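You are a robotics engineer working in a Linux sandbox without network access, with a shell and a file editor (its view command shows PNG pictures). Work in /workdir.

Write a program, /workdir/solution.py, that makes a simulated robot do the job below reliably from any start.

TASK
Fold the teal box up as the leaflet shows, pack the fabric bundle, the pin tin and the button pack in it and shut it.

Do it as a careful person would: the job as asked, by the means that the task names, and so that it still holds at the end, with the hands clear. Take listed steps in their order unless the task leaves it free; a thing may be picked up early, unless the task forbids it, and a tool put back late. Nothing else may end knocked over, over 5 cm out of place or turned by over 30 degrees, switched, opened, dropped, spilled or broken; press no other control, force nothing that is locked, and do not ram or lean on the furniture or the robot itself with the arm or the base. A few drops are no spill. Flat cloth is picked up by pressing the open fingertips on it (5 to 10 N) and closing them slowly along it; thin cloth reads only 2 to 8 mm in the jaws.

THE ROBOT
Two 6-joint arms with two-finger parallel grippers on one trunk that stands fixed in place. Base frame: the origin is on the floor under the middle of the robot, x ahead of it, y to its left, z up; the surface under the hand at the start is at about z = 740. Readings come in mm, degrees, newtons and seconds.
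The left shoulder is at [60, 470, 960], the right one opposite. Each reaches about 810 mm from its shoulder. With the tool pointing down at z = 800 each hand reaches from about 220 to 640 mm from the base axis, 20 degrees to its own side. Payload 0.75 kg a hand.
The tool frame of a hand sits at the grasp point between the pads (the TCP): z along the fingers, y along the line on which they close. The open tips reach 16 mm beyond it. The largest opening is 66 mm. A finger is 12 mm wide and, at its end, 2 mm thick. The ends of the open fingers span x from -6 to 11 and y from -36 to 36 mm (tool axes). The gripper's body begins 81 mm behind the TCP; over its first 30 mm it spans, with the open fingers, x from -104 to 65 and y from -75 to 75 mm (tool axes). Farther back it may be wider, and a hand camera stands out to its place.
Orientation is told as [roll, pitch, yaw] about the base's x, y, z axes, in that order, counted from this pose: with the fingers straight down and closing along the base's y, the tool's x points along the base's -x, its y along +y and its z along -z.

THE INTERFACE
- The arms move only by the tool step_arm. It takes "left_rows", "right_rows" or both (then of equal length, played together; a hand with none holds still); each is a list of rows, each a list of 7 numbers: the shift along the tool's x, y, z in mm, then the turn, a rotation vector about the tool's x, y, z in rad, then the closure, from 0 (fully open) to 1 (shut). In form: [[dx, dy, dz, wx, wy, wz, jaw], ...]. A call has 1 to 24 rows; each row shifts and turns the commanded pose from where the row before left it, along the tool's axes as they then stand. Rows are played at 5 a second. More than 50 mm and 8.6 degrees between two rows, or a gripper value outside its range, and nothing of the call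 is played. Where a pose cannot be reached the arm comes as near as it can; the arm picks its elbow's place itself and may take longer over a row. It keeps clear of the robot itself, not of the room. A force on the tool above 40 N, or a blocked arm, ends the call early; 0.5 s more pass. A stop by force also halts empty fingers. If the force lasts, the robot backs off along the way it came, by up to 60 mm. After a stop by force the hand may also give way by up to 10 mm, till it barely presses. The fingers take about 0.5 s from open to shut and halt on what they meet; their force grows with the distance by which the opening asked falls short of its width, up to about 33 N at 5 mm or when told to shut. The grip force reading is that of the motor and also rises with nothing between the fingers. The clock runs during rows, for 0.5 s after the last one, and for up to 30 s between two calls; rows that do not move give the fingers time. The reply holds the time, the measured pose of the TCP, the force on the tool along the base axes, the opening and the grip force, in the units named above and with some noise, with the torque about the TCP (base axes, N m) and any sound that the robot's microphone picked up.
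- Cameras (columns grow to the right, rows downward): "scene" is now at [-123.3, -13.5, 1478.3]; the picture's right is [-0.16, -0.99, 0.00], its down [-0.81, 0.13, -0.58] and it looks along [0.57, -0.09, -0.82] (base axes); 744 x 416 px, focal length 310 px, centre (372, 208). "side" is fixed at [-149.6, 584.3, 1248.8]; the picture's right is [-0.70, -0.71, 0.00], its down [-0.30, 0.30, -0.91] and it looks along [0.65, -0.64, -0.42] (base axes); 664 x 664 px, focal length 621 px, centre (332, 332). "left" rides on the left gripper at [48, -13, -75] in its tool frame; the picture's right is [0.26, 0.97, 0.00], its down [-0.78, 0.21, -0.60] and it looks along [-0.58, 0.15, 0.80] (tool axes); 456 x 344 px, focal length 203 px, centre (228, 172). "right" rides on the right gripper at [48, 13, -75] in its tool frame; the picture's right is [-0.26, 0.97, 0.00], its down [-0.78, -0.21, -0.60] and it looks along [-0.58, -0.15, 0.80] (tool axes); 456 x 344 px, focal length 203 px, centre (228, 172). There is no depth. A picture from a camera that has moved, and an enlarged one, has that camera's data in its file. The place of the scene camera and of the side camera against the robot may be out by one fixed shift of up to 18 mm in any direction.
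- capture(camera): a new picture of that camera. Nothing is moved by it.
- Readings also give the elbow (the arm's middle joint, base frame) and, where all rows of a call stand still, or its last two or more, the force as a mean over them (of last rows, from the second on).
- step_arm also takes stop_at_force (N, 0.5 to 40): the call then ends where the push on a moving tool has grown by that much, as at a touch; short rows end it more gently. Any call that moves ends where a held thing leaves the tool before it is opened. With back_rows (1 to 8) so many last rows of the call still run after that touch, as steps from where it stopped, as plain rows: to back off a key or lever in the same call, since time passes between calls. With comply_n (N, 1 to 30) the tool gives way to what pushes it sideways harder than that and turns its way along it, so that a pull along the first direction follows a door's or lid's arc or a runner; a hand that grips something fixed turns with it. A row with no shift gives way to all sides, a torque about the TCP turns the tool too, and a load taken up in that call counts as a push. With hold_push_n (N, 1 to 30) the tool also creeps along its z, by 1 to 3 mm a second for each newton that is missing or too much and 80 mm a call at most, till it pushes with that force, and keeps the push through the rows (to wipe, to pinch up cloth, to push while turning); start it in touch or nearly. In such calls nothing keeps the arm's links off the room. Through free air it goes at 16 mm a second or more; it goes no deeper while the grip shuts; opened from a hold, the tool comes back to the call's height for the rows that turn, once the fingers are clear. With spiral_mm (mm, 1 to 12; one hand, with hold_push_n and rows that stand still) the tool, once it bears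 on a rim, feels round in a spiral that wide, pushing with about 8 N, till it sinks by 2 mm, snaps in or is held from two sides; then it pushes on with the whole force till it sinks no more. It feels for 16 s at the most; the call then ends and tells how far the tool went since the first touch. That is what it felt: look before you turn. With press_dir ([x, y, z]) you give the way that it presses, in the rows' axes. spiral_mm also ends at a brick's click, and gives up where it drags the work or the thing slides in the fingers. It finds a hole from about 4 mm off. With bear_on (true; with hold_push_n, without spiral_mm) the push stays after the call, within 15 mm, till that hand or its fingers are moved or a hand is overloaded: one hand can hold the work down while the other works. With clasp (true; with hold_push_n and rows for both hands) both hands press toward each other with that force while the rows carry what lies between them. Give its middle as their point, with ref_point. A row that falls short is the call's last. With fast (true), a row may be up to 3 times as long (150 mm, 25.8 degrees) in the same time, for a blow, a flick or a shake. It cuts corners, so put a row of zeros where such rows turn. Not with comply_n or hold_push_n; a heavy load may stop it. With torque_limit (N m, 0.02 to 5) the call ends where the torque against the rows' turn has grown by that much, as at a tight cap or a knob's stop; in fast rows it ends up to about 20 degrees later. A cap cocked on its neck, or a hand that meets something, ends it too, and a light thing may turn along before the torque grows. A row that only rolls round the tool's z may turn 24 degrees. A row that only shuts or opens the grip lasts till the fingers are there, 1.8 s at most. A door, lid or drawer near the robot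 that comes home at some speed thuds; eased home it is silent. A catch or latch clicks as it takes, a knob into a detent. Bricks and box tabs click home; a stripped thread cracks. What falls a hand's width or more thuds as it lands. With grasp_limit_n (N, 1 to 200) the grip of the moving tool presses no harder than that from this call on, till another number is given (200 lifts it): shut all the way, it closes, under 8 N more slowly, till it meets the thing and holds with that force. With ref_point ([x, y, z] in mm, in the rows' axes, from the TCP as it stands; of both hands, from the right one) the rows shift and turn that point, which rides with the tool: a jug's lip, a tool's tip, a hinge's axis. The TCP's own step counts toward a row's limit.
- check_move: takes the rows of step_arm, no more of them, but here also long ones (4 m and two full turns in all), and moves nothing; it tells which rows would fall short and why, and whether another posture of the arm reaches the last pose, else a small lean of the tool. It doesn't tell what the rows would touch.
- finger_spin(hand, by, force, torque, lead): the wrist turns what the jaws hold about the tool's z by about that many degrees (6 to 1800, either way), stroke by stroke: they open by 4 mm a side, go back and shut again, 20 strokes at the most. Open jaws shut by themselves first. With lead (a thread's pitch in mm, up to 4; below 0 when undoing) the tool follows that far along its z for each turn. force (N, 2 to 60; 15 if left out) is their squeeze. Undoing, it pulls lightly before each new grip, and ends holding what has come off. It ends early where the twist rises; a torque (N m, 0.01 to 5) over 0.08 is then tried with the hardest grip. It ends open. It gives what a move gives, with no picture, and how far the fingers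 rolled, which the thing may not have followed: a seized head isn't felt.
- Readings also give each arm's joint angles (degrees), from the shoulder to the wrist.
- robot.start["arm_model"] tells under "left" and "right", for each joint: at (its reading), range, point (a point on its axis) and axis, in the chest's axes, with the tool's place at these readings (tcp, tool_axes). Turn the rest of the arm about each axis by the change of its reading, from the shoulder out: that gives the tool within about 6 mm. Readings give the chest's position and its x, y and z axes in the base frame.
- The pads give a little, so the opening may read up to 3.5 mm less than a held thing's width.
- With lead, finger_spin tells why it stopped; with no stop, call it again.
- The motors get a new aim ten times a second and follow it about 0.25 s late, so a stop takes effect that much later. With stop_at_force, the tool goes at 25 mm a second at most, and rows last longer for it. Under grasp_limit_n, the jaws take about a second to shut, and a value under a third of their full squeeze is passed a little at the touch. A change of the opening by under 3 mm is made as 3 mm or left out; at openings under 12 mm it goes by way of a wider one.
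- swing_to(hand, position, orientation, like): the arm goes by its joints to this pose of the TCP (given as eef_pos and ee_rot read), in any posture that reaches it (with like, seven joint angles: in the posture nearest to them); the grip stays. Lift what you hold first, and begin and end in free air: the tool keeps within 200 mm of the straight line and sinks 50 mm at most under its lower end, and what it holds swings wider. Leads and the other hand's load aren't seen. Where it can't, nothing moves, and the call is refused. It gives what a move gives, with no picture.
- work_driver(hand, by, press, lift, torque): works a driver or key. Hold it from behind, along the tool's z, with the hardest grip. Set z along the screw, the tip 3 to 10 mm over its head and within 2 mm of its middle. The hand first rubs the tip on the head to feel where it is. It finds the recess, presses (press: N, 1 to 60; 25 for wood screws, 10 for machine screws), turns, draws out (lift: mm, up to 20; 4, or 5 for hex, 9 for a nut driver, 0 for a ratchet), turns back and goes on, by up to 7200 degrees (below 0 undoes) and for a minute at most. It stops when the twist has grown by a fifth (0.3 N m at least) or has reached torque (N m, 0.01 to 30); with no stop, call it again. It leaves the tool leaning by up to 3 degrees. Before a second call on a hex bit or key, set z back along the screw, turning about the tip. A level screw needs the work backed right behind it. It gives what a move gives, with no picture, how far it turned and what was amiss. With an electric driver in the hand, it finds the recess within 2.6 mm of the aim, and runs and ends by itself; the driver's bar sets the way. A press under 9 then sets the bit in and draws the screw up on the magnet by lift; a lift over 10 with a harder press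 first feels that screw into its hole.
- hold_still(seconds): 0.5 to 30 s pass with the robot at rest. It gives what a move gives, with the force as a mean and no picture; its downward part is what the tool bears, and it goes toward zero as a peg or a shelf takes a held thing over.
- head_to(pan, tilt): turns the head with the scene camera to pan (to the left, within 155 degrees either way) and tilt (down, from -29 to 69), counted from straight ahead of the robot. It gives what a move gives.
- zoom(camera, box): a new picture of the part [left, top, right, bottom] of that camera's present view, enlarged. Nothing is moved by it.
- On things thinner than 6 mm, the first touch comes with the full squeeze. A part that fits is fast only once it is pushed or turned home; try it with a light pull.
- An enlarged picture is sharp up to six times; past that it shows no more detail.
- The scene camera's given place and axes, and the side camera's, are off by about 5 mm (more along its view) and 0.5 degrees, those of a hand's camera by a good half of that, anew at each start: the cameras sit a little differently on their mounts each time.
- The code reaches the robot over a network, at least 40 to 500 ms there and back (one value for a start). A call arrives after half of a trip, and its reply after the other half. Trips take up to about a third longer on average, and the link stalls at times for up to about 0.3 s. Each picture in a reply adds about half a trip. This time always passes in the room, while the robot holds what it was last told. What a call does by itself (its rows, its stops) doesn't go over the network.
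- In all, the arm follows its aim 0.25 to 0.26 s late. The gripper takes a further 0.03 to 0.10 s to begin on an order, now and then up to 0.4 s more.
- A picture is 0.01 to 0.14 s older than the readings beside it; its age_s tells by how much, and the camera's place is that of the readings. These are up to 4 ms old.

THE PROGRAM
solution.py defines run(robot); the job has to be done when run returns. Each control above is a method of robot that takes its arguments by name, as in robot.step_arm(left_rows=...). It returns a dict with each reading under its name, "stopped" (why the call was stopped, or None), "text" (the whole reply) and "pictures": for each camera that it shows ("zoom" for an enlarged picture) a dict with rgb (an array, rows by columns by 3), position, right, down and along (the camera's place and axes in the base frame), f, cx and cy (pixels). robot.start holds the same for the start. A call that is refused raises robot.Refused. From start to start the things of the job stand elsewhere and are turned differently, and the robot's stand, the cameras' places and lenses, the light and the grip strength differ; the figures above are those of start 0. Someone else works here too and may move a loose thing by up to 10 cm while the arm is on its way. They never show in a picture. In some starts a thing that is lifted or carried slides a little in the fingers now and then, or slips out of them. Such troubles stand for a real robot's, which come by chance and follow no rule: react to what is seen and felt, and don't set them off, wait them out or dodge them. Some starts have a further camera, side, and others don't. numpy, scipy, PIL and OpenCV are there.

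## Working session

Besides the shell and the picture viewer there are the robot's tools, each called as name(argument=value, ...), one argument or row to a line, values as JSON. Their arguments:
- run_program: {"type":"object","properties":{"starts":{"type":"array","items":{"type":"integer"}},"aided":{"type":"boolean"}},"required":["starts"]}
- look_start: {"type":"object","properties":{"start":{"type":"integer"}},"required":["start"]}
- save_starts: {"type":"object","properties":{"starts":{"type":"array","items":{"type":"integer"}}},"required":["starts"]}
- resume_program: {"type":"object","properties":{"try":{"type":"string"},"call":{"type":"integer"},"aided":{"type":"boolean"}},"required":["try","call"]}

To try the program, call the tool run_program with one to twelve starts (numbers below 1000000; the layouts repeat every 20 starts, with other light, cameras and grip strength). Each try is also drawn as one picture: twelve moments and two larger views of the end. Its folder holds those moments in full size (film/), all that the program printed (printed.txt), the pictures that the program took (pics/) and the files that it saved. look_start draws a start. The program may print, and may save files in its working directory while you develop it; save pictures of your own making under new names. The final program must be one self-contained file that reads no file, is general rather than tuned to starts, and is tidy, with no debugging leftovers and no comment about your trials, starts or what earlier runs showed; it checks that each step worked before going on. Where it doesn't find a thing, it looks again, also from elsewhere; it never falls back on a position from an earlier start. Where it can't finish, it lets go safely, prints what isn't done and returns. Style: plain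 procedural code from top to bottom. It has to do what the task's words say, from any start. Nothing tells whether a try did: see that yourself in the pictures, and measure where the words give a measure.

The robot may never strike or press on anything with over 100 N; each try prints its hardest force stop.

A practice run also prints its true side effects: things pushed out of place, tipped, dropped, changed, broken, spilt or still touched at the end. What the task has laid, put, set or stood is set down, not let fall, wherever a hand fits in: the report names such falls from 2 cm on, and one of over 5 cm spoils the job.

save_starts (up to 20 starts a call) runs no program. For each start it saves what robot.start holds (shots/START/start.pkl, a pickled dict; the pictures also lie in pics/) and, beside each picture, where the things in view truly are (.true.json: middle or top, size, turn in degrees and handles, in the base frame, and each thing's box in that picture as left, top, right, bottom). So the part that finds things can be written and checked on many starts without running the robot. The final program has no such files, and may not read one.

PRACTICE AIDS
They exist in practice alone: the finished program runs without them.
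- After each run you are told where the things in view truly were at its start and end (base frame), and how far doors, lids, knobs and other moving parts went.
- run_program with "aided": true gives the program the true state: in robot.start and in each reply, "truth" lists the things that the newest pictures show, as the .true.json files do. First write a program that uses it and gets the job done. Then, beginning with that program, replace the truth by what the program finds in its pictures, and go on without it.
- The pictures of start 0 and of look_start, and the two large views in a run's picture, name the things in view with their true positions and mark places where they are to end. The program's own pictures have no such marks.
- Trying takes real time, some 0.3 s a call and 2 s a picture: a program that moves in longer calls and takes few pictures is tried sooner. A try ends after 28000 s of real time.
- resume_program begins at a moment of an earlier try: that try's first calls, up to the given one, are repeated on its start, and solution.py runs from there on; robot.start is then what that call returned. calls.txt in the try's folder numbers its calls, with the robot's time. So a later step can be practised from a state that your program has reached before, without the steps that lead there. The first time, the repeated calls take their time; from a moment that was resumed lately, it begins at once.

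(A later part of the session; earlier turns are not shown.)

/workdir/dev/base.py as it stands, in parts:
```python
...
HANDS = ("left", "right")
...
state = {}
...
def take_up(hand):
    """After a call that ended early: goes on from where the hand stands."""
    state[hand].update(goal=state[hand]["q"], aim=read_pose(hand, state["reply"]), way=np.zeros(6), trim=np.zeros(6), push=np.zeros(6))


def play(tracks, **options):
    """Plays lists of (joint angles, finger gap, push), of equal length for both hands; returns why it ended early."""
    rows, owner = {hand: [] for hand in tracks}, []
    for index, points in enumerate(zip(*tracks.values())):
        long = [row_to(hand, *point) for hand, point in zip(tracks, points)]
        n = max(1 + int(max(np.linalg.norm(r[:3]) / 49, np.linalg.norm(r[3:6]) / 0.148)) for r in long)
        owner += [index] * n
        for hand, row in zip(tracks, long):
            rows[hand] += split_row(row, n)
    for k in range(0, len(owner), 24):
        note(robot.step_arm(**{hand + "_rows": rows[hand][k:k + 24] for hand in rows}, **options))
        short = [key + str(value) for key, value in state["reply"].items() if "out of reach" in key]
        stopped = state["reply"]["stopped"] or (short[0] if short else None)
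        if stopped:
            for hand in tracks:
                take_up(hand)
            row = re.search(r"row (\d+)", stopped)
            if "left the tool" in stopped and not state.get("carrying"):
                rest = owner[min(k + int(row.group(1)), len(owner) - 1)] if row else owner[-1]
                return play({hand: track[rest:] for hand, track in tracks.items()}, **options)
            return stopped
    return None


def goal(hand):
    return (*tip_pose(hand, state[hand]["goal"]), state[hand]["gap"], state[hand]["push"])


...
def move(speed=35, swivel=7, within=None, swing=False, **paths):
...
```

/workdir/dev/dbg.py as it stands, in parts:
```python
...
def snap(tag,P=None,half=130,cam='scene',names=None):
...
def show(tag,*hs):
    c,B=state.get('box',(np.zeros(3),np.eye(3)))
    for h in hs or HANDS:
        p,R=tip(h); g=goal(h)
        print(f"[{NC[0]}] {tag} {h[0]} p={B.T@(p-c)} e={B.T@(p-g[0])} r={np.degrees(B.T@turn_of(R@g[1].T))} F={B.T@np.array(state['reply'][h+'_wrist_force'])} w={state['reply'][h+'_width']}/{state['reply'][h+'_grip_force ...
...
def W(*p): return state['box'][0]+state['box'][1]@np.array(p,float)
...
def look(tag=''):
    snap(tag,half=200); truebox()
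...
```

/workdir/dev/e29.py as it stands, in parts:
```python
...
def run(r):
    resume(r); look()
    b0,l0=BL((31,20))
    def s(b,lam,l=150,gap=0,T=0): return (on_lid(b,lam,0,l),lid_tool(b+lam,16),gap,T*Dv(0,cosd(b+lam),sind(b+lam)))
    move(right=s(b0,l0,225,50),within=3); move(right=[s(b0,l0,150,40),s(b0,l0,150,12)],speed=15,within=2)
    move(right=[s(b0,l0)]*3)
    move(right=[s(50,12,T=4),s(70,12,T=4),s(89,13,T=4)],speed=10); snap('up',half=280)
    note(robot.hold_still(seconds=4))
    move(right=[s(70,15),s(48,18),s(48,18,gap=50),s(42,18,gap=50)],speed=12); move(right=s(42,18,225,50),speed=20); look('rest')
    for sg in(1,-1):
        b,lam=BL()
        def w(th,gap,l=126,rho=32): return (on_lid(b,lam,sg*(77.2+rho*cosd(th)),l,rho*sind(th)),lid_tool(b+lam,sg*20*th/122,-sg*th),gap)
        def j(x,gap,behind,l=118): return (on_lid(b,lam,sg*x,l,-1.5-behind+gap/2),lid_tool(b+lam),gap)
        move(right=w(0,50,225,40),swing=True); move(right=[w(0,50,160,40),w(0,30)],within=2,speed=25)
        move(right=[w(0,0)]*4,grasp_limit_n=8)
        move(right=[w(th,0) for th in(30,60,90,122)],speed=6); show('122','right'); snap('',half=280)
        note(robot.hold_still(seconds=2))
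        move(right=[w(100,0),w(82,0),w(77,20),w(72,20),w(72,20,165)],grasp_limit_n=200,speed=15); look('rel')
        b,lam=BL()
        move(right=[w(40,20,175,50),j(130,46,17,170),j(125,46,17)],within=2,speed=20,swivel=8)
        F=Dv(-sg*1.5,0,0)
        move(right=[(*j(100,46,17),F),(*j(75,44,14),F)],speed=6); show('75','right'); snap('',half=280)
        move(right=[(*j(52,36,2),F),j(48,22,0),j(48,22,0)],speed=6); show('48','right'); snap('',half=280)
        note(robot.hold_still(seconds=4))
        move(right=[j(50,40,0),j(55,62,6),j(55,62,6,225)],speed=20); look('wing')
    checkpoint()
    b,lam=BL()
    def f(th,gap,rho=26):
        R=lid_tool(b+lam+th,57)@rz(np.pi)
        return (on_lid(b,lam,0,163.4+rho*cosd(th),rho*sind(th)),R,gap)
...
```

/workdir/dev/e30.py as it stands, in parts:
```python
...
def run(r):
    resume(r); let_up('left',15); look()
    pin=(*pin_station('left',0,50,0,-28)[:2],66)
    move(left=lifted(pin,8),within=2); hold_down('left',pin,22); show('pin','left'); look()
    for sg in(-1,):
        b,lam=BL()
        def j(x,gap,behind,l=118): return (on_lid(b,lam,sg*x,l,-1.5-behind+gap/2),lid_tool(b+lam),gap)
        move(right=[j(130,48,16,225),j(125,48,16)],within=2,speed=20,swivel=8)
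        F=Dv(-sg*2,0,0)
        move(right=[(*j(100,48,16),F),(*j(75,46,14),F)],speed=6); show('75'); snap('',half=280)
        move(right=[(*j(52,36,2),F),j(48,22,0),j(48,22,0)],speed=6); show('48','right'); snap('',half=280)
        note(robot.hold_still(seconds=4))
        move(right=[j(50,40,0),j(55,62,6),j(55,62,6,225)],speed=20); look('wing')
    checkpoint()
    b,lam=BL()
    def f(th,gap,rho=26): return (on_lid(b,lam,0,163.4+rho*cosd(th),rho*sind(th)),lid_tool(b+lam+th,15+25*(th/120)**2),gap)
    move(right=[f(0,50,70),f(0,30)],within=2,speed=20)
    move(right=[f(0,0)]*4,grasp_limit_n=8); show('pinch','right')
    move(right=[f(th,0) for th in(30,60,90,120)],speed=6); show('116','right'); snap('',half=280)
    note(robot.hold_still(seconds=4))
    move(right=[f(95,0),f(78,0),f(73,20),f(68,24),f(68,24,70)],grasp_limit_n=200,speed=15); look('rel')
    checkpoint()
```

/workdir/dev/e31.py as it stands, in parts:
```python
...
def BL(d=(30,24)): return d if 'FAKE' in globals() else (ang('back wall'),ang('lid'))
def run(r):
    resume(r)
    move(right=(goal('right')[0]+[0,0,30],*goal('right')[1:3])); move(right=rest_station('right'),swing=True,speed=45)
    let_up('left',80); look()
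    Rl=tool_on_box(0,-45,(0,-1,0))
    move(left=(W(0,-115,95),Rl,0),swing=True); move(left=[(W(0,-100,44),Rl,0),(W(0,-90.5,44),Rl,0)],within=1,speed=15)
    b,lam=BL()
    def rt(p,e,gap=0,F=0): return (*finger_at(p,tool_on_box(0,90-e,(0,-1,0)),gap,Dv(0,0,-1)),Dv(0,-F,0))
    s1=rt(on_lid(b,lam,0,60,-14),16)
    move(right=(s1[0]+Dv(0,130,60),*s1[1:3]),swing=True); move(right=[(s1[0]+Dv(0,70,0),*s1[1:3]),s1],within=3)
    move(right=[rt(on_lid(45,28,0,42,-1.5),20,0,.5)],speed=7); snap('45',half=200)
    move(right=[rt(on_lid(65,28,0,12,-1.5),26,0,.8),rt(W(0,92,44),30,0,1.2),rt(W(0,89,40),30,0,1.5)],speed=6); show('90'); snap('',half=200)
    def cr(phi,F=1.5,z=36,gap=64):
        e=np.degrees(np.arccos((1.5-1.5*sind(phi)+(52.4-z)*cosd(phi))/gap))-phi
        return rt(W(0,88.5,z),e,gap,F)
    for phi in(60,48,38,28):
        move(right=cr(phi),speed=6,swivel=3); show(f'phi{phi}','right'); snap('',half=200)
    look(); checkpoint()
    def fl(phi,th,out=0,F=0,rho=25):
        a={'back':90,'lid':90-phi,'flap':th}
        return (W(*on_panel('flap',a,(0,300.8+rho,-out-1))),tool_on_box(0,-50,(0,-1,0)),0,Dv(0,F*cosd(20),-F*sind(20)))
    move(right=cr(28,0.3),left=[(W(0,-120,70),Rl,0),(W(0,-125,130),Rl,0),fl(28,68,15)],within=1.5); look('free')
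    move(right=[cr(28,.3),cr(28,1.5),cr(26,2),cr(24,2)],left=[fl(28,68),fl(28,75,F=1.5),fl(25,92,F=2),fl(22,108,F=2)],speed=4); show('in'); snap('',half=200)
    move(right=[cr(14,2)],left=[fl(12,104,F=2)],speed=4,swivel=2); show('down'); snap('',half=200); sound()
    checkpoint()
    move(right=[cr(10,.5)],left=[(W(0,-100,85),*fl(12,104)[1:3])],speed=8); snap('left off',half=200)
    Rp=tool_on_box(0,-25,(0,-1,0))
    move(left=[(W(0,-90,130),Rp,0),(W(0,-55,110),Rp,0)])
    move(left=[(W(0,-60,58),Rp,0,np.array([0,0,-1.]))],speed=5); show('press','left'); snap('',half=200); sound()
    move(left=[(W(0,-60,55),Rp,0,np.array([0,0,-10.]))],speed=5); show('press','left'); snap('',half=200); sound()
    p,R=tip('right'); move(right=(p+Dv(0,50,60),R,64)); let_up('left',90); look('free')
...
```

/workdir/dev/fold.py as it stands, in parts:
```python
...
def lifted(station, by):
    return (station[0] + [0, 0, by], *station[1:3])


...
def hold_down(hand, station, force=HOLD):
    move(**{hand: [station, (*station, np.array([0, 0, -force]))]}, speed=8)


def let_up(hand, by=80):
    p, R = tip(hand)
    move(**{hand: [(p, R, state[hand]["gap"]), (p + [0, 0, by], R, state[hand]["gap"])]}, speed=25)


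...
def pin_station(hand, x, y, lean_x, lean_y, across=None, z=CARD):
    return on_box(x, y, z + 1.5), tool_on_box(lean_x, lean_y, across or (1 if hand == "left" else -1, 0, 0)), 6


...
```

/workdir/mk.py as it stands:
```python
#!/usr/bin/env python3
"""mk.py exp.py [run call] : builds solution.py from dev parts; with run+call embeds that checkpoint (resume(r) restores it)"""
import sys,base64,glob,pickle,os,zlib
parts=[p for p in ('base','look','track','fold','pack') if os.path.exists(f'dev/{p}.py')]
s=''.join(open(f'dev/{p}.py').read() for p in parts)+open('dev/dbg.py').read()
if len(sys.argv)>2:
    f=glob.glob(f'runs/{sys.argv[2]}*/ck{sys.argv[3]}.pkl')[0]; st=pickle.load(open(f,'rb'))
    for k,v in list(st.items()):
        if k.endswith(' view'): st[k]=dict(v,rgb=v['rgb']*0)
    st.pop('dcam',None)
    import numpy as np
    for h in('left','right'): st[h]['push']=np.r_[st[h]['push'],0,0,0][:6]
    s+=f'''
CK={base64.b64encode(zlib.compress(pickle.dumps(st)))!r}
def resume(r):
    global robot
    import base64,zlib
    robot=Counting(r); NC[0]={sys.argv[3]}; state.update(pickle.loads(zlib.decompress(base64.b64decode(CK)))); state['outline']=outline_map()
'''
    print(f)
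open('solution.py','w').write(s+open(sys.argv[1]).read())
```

```bash
cd /workdir
python3 - <<'EOF'
s=open('dev/base.py').read()
old=s[s.index('        if stopped:\n            for hand in tracks:\n                take_up(hand)'):s.index('            return stopped\n')]
new='''        if stopped:
            held = {hand: [(state[hand]["goal"], state[hand]["gap"], state[hand]["push"])] * (owner[-1] + 1) for hand in HANDS}
            for hand in HANDS:
                take_up(hand)
            row = re.search(r"row (\\d+)", stopped)
            if "left the tool" in stopped and not state.get("carrying"):
                rest = owner[min(k + int(row.group(1)), len(owner) - 1)] if row else owner[-1]
                return play({hand: tracks.get(hand, held[hand])[rest:] for hand in HANDS}, **options)
'''
open('dev/base.py','w').write(s.replace(old,new))
EOF
python3 - <<'EOF'
a=open('/workdir/dev/e29.py').read(); b=open('/workdir/dev/e30.py').read(); c=open('/workdir/dev/e31.py').read()
a=a.replace("resume(r); look()\n","resume(r); let_up('left',15); look()\n    pin=(*pin_station('left',0,35,0,-32)[:2],66)\n    move(left=lifted(pin,8),within=2); hold_down('left',pin,20); look()\n")
a=a.replace("j(52,36,2),F),j(48,22,0),j(48,22,0)","j(48,36,2),F),j(44,22,0),j(44,22,0)").replace("show('122','right'); snap('',half=280)","").replace("; show('75','right'); snap('',half=280)","").replace("; show('48','right')","")
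a=a[:a.index("    b,lam=BL()\n    def f(")]+b[b.index("    b,lam=BL()\n    def f("):].replace("; show('pinch','right')","").replace("; show('116','right')","")
a=a.replace("speed=6); \n","speed=6)\n")
c=c[c.index("    move(right=(goal('right')[0]"):]
c=c.replace("move(right=cr(phi),speed=6,swivel=3); show(f'phi{phi}','right'); snap('',half=200)","move(right=cr(phi),speed=6,swivel=3)").replace("; snap('45',half=200)","")
c=c.replace("move(right=cr(28,0.3),left=[(W(0,-120,70),Rl,0),(W(0,-125,130),Rl,0),fl(28,68,15)],within=1.5); look('free')","move(right=cr(28,0.3)); move(left=[(W(0,-120,70),Rl,0),(W(0,-125,130),Rl,0)]); look('free'); move(left=fl(28,68,12),within=1.5)")
c=c.replace("move(right=[cr(28,.3),cr(28,1.5),cr(26,2),cr(24,2)],left=[fl(28,68),fl(28,75,F=1.5),fl(25,92,F=2),fl(22,108,F=2)],speed=4)","move(right=[cr(28,.3),cr(28,1.5),cr(28,2),cr(28,2)],left=[fl(28,68),fl(28,75,F=1.5),fl(26,92,F=2),fl(24,108,F=2)],speed=4)")
open('/workdir/dev/e33.py','w').write(a+c)
EOF
python3 mk.py dev/e33.py 041_start7 393; python3 dev/fake.py | cut -c1-190
```

```text
runs/041_start7/ck393.pkl
! run 888 n20 apart22 | r q4>42 reach523 plat54 dq12 body101 q=[ 66  52  76 -74 110  40]
! run 901 n11 apart177 | r q4>51 reach415 plat155 dq1 body24 q=[ 30  43 103  96  51 -50]
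! run 906 n5 apart161 | r q4>52 reach415 plat156 dq1 body25 q=[ 30  43 103 102  57 -54]
! run 917 n6 apart82 | l q4>38 reach462 plat151 dq17 body114 q=[-42  29  91 -25  45 -26]
calls 55
```

```bash
cd /workdir && ls && ls dev && wc -l dev/*.py solution.py
```

```text
dev
mk.py
mont.py
pics
runs
shots
solution.py
start0
a1.py
a2.py
a3.py
a4.py
a5.py
a6.py
base.py
dbg.py
e1.py
e10.py
e11.py
e12.py
e13.py
e14.py
e15.py
e16.py
e17.py
e18.py
e19.py
e2.py
e20.py
e21.py
e22.py
e23.py
e24.py
e25.py
e26.py
e27.py
e28.py
e29.py
e3.py
e30.py
e31.py
e32.py
e33.py
e4.py
e5.py
e6.py
e7.py
e8.py
e9.py
fake.py
fold.py
g1.py
g2.py
g3.py
g4.py
g5.py
geo.py
kin.py
lib0.py
lidx.py
look.py
rect.py
t1.py
track.py
vis.py
    20 dev/a1.py
    13 dev/a2.py
    30 dev/a3.py
    28 dev/a4.py
    20 dev/a5.py
    19 dev/a6.py
   359 dev/base.py
    48 dev/dbg.py
    30 dev/e1.py
     3 dev/e10.py
    32 dev/e11.py
    21 dev/e12.py
    35 dev/e13.py
    27 dev/e14.py
    21 dev/e15.py
    31 dev/e16.py
    20 dev/e17.py
    25 dev/e18.py
    35 dev/e19.py
    24 dev/e2.py
    18 dev/e20.py
    27 dev/e21.py
    18 dev/e22.py
    21 dev/e23.py
    17 dev/e24.py
    23 dev/e25.py
    24 dev/e26.py
    21 dev/e27.py
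    33 dev/e28.py
    42 dev/e29.py
    29 dev/e3.py
    28 dev/e30.py
    39 dev/e31.py
    22 dev/e32.py
    73 dev/e33.py
    25 dev/e4.py
     7 dev/e5.py
    20 dev/e6.py
    32 dev/e7.py
     6 dev/e8.py
    24 dev/e9.py
    38 dev/fake.py
    93 dev/fold.py
    12 dev/g1.py
    20 dev/g2.py
     8 dev/g3.py
    14 dev/g4.py
    16 dev/g5.py
    48 dev/geo.py
    22 dev/kin.py
    43 dev/lib0.py
     6 dev/lidx.py
   303 dev/look.py
    18 dev/rect.py
    15 dev/t1.py
    40 dev/track.py
    46 dev/vis.py
   922 solution.py
  3054 total
```

```bash
cd /workdir && cat dev/base.py
```

```text
import re

import numpy as np
import cv2
from scipy import ndimage
from scipy.optimize import least_squares
from scipy.spatial.transform import Rotation

HANDS = ("left", "right")
TABLE = 740.0
DOWN = np.diag([-1.0, 1.0, -1.0])

robot = None
state = {}


class Trouble(Exception):
    pass


# ---------------------------------------------------------------- small geometry

def turn(v):
    return cv2.Rodrigues(np.asarray(v, float))[0]


def turn_of(R):
    return Rotation.from_matrix(R).as_rotvec()


def rx(a):
    c, s = np.cos(a), np.sin(a)
    return np.array([[1, 0, 0], [0, c, -s], [0, s, c]])


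def ry(a):
    c, s = np.cos(a), np.sin(a)
    return np.array([[c, 0, s], [0, 1, 0], [-s, 0, c]])


def rz(a):
    c, s = np.cos(a), np.sin(a)
    return np.array([[c, -s, 0], [s, c, 0], [0, 0, 1]])


def unit(v):
    v = np.asarray(v, float)
    return v / np.linalg.norm(v)


def wrap(a):
    return (a + np.pi) % (2 * np.pi) - np.pi


def sind(a):
    return np.sin(np.radians(a))


def cosd(a):
    return np.cos(np.radians(a))


# ---------------------------------------------------------------- arm model

SHOULDER = {"left": np.array([60.0, 470.0, 960.0]), "right": np.array([60.0, -470.0, 960.0])}
UPPER_ARM = np.array([59.55, 0.0, 300.0])
FOREARM = 300.0
HAND = 199.7
FLANGE = np.array([[0, 0, 1.0], [0, 1, 0], [-1, 0, 0]])
TIP = np.array([3.0, 0.0, 16.0])
OPENING = 66.0
STIFFNESS = np.array([43, 265, 227, 10.4, 37, 10.4])
LIMITS = np.radians([[-175, -104, 2, -175, -105, -175], [175, 70, 178, 175, 126, 175]])


def chain(hand, q):
    """Elbow, wrist, TCP and tool axes for the joint angles q."""
    upper = rz(q[0]) @ ry(q[1])
    elbow = SHOULDER[hand] + upper @ UPPER_ARM
    fore = upper @ ry(q[2] - np.pi / 2)
    wrist = elbow + FOREARM * fore[:, 0]
    R = fore @ rx(q[3]) @ ry(q[4]) @ rx(q[5]) @ FLANGE
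    return elbow, wrist, wrist + HAND * R[:, 2], R


def push_lead(hand, q, push):
    """How far the aim must lead each joint for the fingertips to push with a force and a torque (N, N mm)."""
    elbow, wrist, p, R = chain(hand, q)
    p = p + R @ TIP
    across = rz(q[0])[:, 1]
    fore = unit(wrist - elbow)
    joints = [(SHOULDER[hand], [0, 0, 1]), (SHOULDER[hand], across), (elbow, across), (wrist, fore),
              (wrist, turn(fore * q[3]) @ across), (wrist, R[:, 2])]
    return np.array([(np.cross(p - at, push[:3]) + push[3:]) @ axis for at, axis in joints]) / 1000 / STIFFNESS


def joints_for(hand, p, R, like):
    """Joint angles of a TCP pose, in the wrist posture nearest to `like`; None if out of reach."""
    w = p - HAND * R[:, 2] - SHOULDER[hand]
    out = np.hypot(w[0], w[1])
    d = np.hypot(out, w[2])
    a = np.linalg.norm(UPPER_ARM)
    if d > a + FOREARM - 0.01:
        return None
    q0 = np.arctan2(w[1], w[0])
    rise = np.arctan2(w[2], out)
    q1 = np.pi / 2 - rise - np.arccos((a * a + d * d - FOREARM ** 2) / (2 * a * d)) - np.arctan2(UPPER_ARM[0], UPPER_ARM[2])
    dip = np.arccos((FOREARM ** 2 + d * d - a * a) / (2 * FOREARM * d)) - rise
    M = (rz(q0) @ ry(dip)).T @ R @ FLANGE.T
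    wrist = np.array([np.arctan2(M[1, 0], -M[2, 0]), np.arccos(np.clip(M[0, 0], -1, 1)), np.arctan2(M[0, 1], M[0, 2])])
    both = [like[3:] + wrap(w - like[3:]) for w in (wrist, wrist * [1, -1, 1] + [np.pi, 0, np.pi])]
    return np.r_[q0, q1, dip - q1 + np.pi / 2, min(both, key=lambda w: np.abs(w - like[3:]).sum())]


def read_pose(hand, reply):
    R = Rotation.from_euler("xyz", reply[hand + "_ee_rot"], degrees=True).as_matrix() @ DOWN
    return np.array(reply[hand + "_eef_pos"], float), R


def read_joints(hand, reply):
    mirror = [-1, 1, 1, 1, 1, 1] if hand == "left" else [1, 1, 1, 1, 1, 1]
    told = np.radians(np.array(reply[hand + "_joint angles"])[[0, 1, 3, 4, 5, 6]]) * mirror
    if hand == "left":
        told[[3, 5]] *= -1
    q = joints_for(hand, *read_pose(hand, reply), told)
    return told if q is None or abs(told[4]) < 0.1 else q


def tip_pose(hand, q):
    """Where the point between the fingertips truly is at the read joint angles q."""
    arm = state[hand]
    _, _, p, R = chain(hand, q + arm["offset"])
    return p + arm["shift"] + R @ TIP, R


def tip_joints(hand, p, R, like):
    arm = state[hand]
    q = joints_for(hand, p - arm["shift"] - R @ TIP, R, like + arm["offset"])
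    return None if q is None else q - arm["offset"]


def tip(hand):
    return tip_pose(hand, state[hand]["q"])


def joint_load(hand, q):
    """Share of its usual gravity load that each joint bears; friction grows with it."""
    elbow, wrist, p, _ = chain(hand, q)
    out = np.array([np.cos(q[0]), np.sin(q[0]), 0])
    e, w, g = ((x - SHOULDER[hand]) @ out for x in (elbow, wrist, (wrist + p) / 2))
    shoulder = (0.85 * e + 0.45 * w + 0.9 * g) / 815
    bend = (0.45 * (w - e) + 0.9 * (g - e)) / 365
    return np.array([1, 0.25 + 0.75 * shoulder, 0.25 + 0.75 * bend, 1, 1, 1])


# ---------------------------------------------------------------- moving

def begin(the_robot):
    global robot
    robot = the_robot
    state["reply"] = robot.start
    for hand in HANDS:
        q = read_joints(hand, robot.start)
        state[hand] = dict(q=q, goal=q, aim=read_pose(hand, robot.start), way=np.zeros(6), trim=np.zeros(6), gap=OPENING, push=np.zeros(6),
                           lag=np.radians([[0.18, 0.8, 0.55, 0.0, 0.48, 0.3], [-0.18, -1.3, -0.85, -0.5, -0.48, 0.0]]),
                           offset=np.zeros(6), shift=np.zeros(3), mount=np.zeros(6))


def note(reply):
    state["reply"] = reply
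    for hand in HANDS:
        state[hand]["q"] = read_joints(hand, reply)


def joint_lead(hand, q, way):
    """How far the aim must lead each joint to overcome its friction."""
    lag = state[hand]["lag"]
    return (lag.mean(0) + way * (lag[0] - lag[1]) / 2) * joint_load(hand, q)


def row_to(hand, q, gap, push):
    """The row that takes the aim to where the joints come to stand at q."""
    arm = state[hand]
    way = np.clip(arm["way"] + (q - arm["goal"]) / np.radians([0.1, 0.15, 0.25, 0.3, 0.3, 0.3]), -1, 1)
    arm["trim"] = arm["trim"] * np.clip(1 - np.abs(way - arm["way"]), 0, 1) * np.exp(-np.abs(q - arm["goal"]) / 0.2)
    arm.update(way=way, goal=q, gap=gap, push=push)
    _, _, p, R = chain(hand, q + joint_lead(hand, q, way) + push_lead(hand, q, push) + arm["trim"])
    p0, R0 = arm["aim"]
    arm["aim"] = (p, R)
    return np.r_[R0.T @ (p - p0), turn_of(R0.T @ R), np.clip(1 - gap / OPENING, 0, 1)]


def split_row(row, n):
    step = turn(row[3:6] / n)
    rows, shift = [], row[:3] / n
    for _ in range(n):
        rows.append([float(x) for x in np.r_[shift, row[3:6] / n, row[6]]])
        shift = step.T @ shift
    return rows


def take_up(hand):
    """After a call that ended early: goes on from where the hand stands."""
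    state[hand].update(goal=state[hand]["q"], aim=read_pose(hand, state["reply"]), way=np.zeros(6), trim=np.zeros(6), push=np.zeros(6))


def play(tracks, **options):
    """Plays lists of (joint angles, finger gap, push), of equal length for both hands; returns why it ended early."""
    rows, owner = {hand: [] for hand in tracks}, []
    for index, points in enumerate(zip(*tracks.values())):
        long = [row_to(hand, *point) for hand, point in zip(tracks, points)]
        n = max(1 + int(max(np.linalg.norm(r[:3]) / 49, np.linalg.norm(r[3:6]) / 0.148)) for r in long)
        owner += [index] * n
        for hand, row in zip(tracks, long):
            rows[hand] += split_row(row, n)
    for k in range(0, len(owner), 24):
        note(robot.step_arm(**{hand + "_rows": rows[hand][k:k + 24] for hand in rows}, **options))
        short = [key + str(value) for key, value in state["reply"].items() if "out of reach" in key]
        stopped = state["reply"]["stopped"] or (short[0] if short else None)
        if stopped:
            held = {hand: [(state[hand]["goal"], state[hand]["gap"], state[hand]["push"])] * (owner[-1] + 1) for hand in HANDS}
            for hand in HANDS:
                take_up(hand)
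            row = re.search(r"row (\d+)", stopped)
            if "left the tool" in stopped and not state.get("carrying"):
                rest = owner[min(k + int(row.group(1)), len(owner) - 1)] if row else owner[-1]
                return play({hand: tracks.get(hand, held[hand])[rest:] for hand in HANDS}, **options)
            return stopped
    return None


def goal(hand):
    return (*tip_pose(hand, state[hand]["goal"]), state[hand]["gap"], state[hand]["push"])


def lay_out(paths, speed, swivel):
    """Joint tracks along straight lines through the stations (tip point, tool axes, finger gap)."""
    last = {hand: goal(hand) for hand in paths}
    q = {hand: state[hand]["goal"] for hand in paths}
    tracks = {hand: [] for hand in paths}
    for k in range(max(map(len, paths.values()))):
        ends = {hand: path[min(k, len(path) - 1)] for hand, path in paths.items()}
        ends = {hand: (*end[:3], np.concatenate([*end[3:], np.zeros(6)])[:6]) for hand, end in ends.items()}
        twist = {hand: turn_of(last[hand][1].T @ ends[hand][1]) for hand in paths}
        n = max(1 + int(max(np.linalg.norm(ends[h][0] - last[h][0]) / speed, np.linalg.norm(twist[h]) / np.radians(swivel),
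                            np.linalg.norm((ends[h][3] - last[h][3])[:3]) / 4)) for h in paths)
        for hand in paths:
            (p0, R0, g0, f0), (p1, _, g1, f1) = last[hand], ends[hand]
            for s in np.arange(1, n + 1) / n:
                q[hand] = tip_joints(hand, p0 + s * (p1 - p0), R0 @ turn(s * twist[hand]), q[hand])
                if q[hand] is None or (q[hand] < LIMITS[0]).any() or (q[hand] > LIMITS[1]).any():
                    raise Trouble(f"the {hand} hand can't reach {np.round(p1)}")
                tracks[hand].append((q[hand], g0 + s * (g1 - g0), f0 + s * (f1 - f0)))
        last = ends
    return tracks


def learn_friction(hand):
    arm = state[hand]
    aim = joints_for(hand, *arm["aim"], arm["q"])
    if aim is None:
        return
    seen = (aim - arm["q"]) / joint_load(hand, arm["q"])
    for j in range(6):
        if abs(arm["way"][j]) == 1:
            side = int(arm["way"][j] < 0)
            arm["lag"][side, j] += 0.3 * np.clip(seen[j] - arm["lag"][side, j], -0.012, 0.012)


def settle(hands, within=1.0, tries=4):
    """Corrects the aim in free air until the fingertips stand where they should."""
    for _ in range(tries):
        tracks = {}
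        for hand in hands:
            arm = state[hand]
            if np.linalg.norm(tip(hand)[0] - goal(hand)[0]) <= within:
                continue
            miss = arm["goal"] - arm["q"]
            acts = np.abs(miss) > np.radians([0.04, 0.04, 0.06, 0.12, 0.12, 0.5])
            same = miss * arm["way"] > 0
            before = joint_lead(hand, arm["goal"], arm["way"])
            arm["way"] = np.where(acts, np.sign(miss), arm["way"])
            change = joint_lead(hand, arm["goal"], arm["way"]) - before
            arm["trim"] = np.where(acts, np.where(same, arm["trim"] + miss - change, -0.12 * change), arm["trim"])
            tracks[hand] = [(arm["goal"], arm["gap"], arm["push"])] * 2
        if not tracks:
            return
        play(tracks)


def posture(hand, p, R):
    """The usual joint angles for a pose of the fingertips; None if there are none."""
    q = tip_joints(hand, p, R, np.radians([0, 0, 0, 0, 60, 0]))
    if q is not None and q[4] < 0 and abs(q[3]) > np.pi / 3:
        q = tip_joints(hand, p, R, q * [1, 1, 1, 1, -1, 1] + [0, 0, 0, np.pi, 0, np.pi])
    if q is not None:
        q = wrap(q)
    return None if q is None or (q < LIMITS[0]).any() or (q > LIMITS[1]).any() else q


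def lay_out_by_joints(paths, speed):
    """Joint tracks that go from station to station with all joints turning evenly."""
    last = {hand: (state[hand]["goal"], state[hand]["gap"]) for hand in paths}
    tracks = {hand: [] for hand in paths}
    for k in range(max(map(len, paths.values()))):
        ends = {}
        for hand, path in paths.items():
            p, R, gap = path[min(k, len(path) - 1)][:3]
            ends[hand] = (posture(hand, p, R), gap)
            if ends[hand][0] is None:
                raise Trouble(f"the {hand} hand can't reach {np.round(p)}")
        n = max(1 + int(max(np.linalg.norm(tip_pose(h, ends[h][0])[0] - tip_pose(h, last[h][0])[0]) / speed,
                            np.abs(ends[h][0] - last[h][0]).max() / 0.14)) for h in paths)
        for hand in paths:
            (q0, g0), (q1, g1) = last[hand], ends[hand]
            tracks[hand] += [(q0 + s * (q1 - q0), g0 + s * (g1 - g0), np.zeros(6)) for s in np.arange(1, n + 1) / n]
        last = ends
    return tracks


def move(speed=35, swivel=7, within=None, swing=False, **paths):
    options = {k: paths.pop(k) for k in list(paths) if k not in HANDS}
    paths = {hand: path if isinstance(path, list) else [path] for hand, path in paths.items()}
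    tracks = lay_out_by_joints(paths, speed) if swing else lay_out(paths, speed, swivel)
    if within:
        for track in tracks.values():
            track.append(track[-1])
    stopped = play(tracks, **options)
    if stopped:
        raise Trouble(stopped)
    if within:
        for hand in paths:
            learn_friction(hand)
        settle(list(paths), within)


def axes(along, across):
    """Tool axes with the fingers along `along` and closing as nearly as can be along `across`."""
    z = unit(along)
    y = unit(np.asarray(across, float) - z * (z @ across))
    return np.array([np.cross(y, z), y, z]).T



def leaning(hand, p, lean, roll=0):
    """Tool axes at p whose top leans toward the hand's own shoulder, rolled about the fingers."""
    heading = np.arctan2(*(p - SHOULDER[hand])[1::-1])
    return rz(heading) @ ry(np.radians(-lean)) @ DOWN @ rz(np.radians(roll))


def wrist_reach(hand, p, R):
    return np.linalg.norm(p - (HAND + TIP[2]) * R[:, 2] - SHOULDER[hand])


def felt_force(hand):
    """The force at the fingertips that explains best why the joints fall short of their goal."""
    arm = state[hand]
    leads = np.array([push_lead(hand, arm["goal"], f) for f in np.eye(6)[:3]]).T
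    return np.r_[np.linalg.lstsq(leads, arm["goal"] - arm["q"], rcond=None)[0], 0, 0, 0]
```

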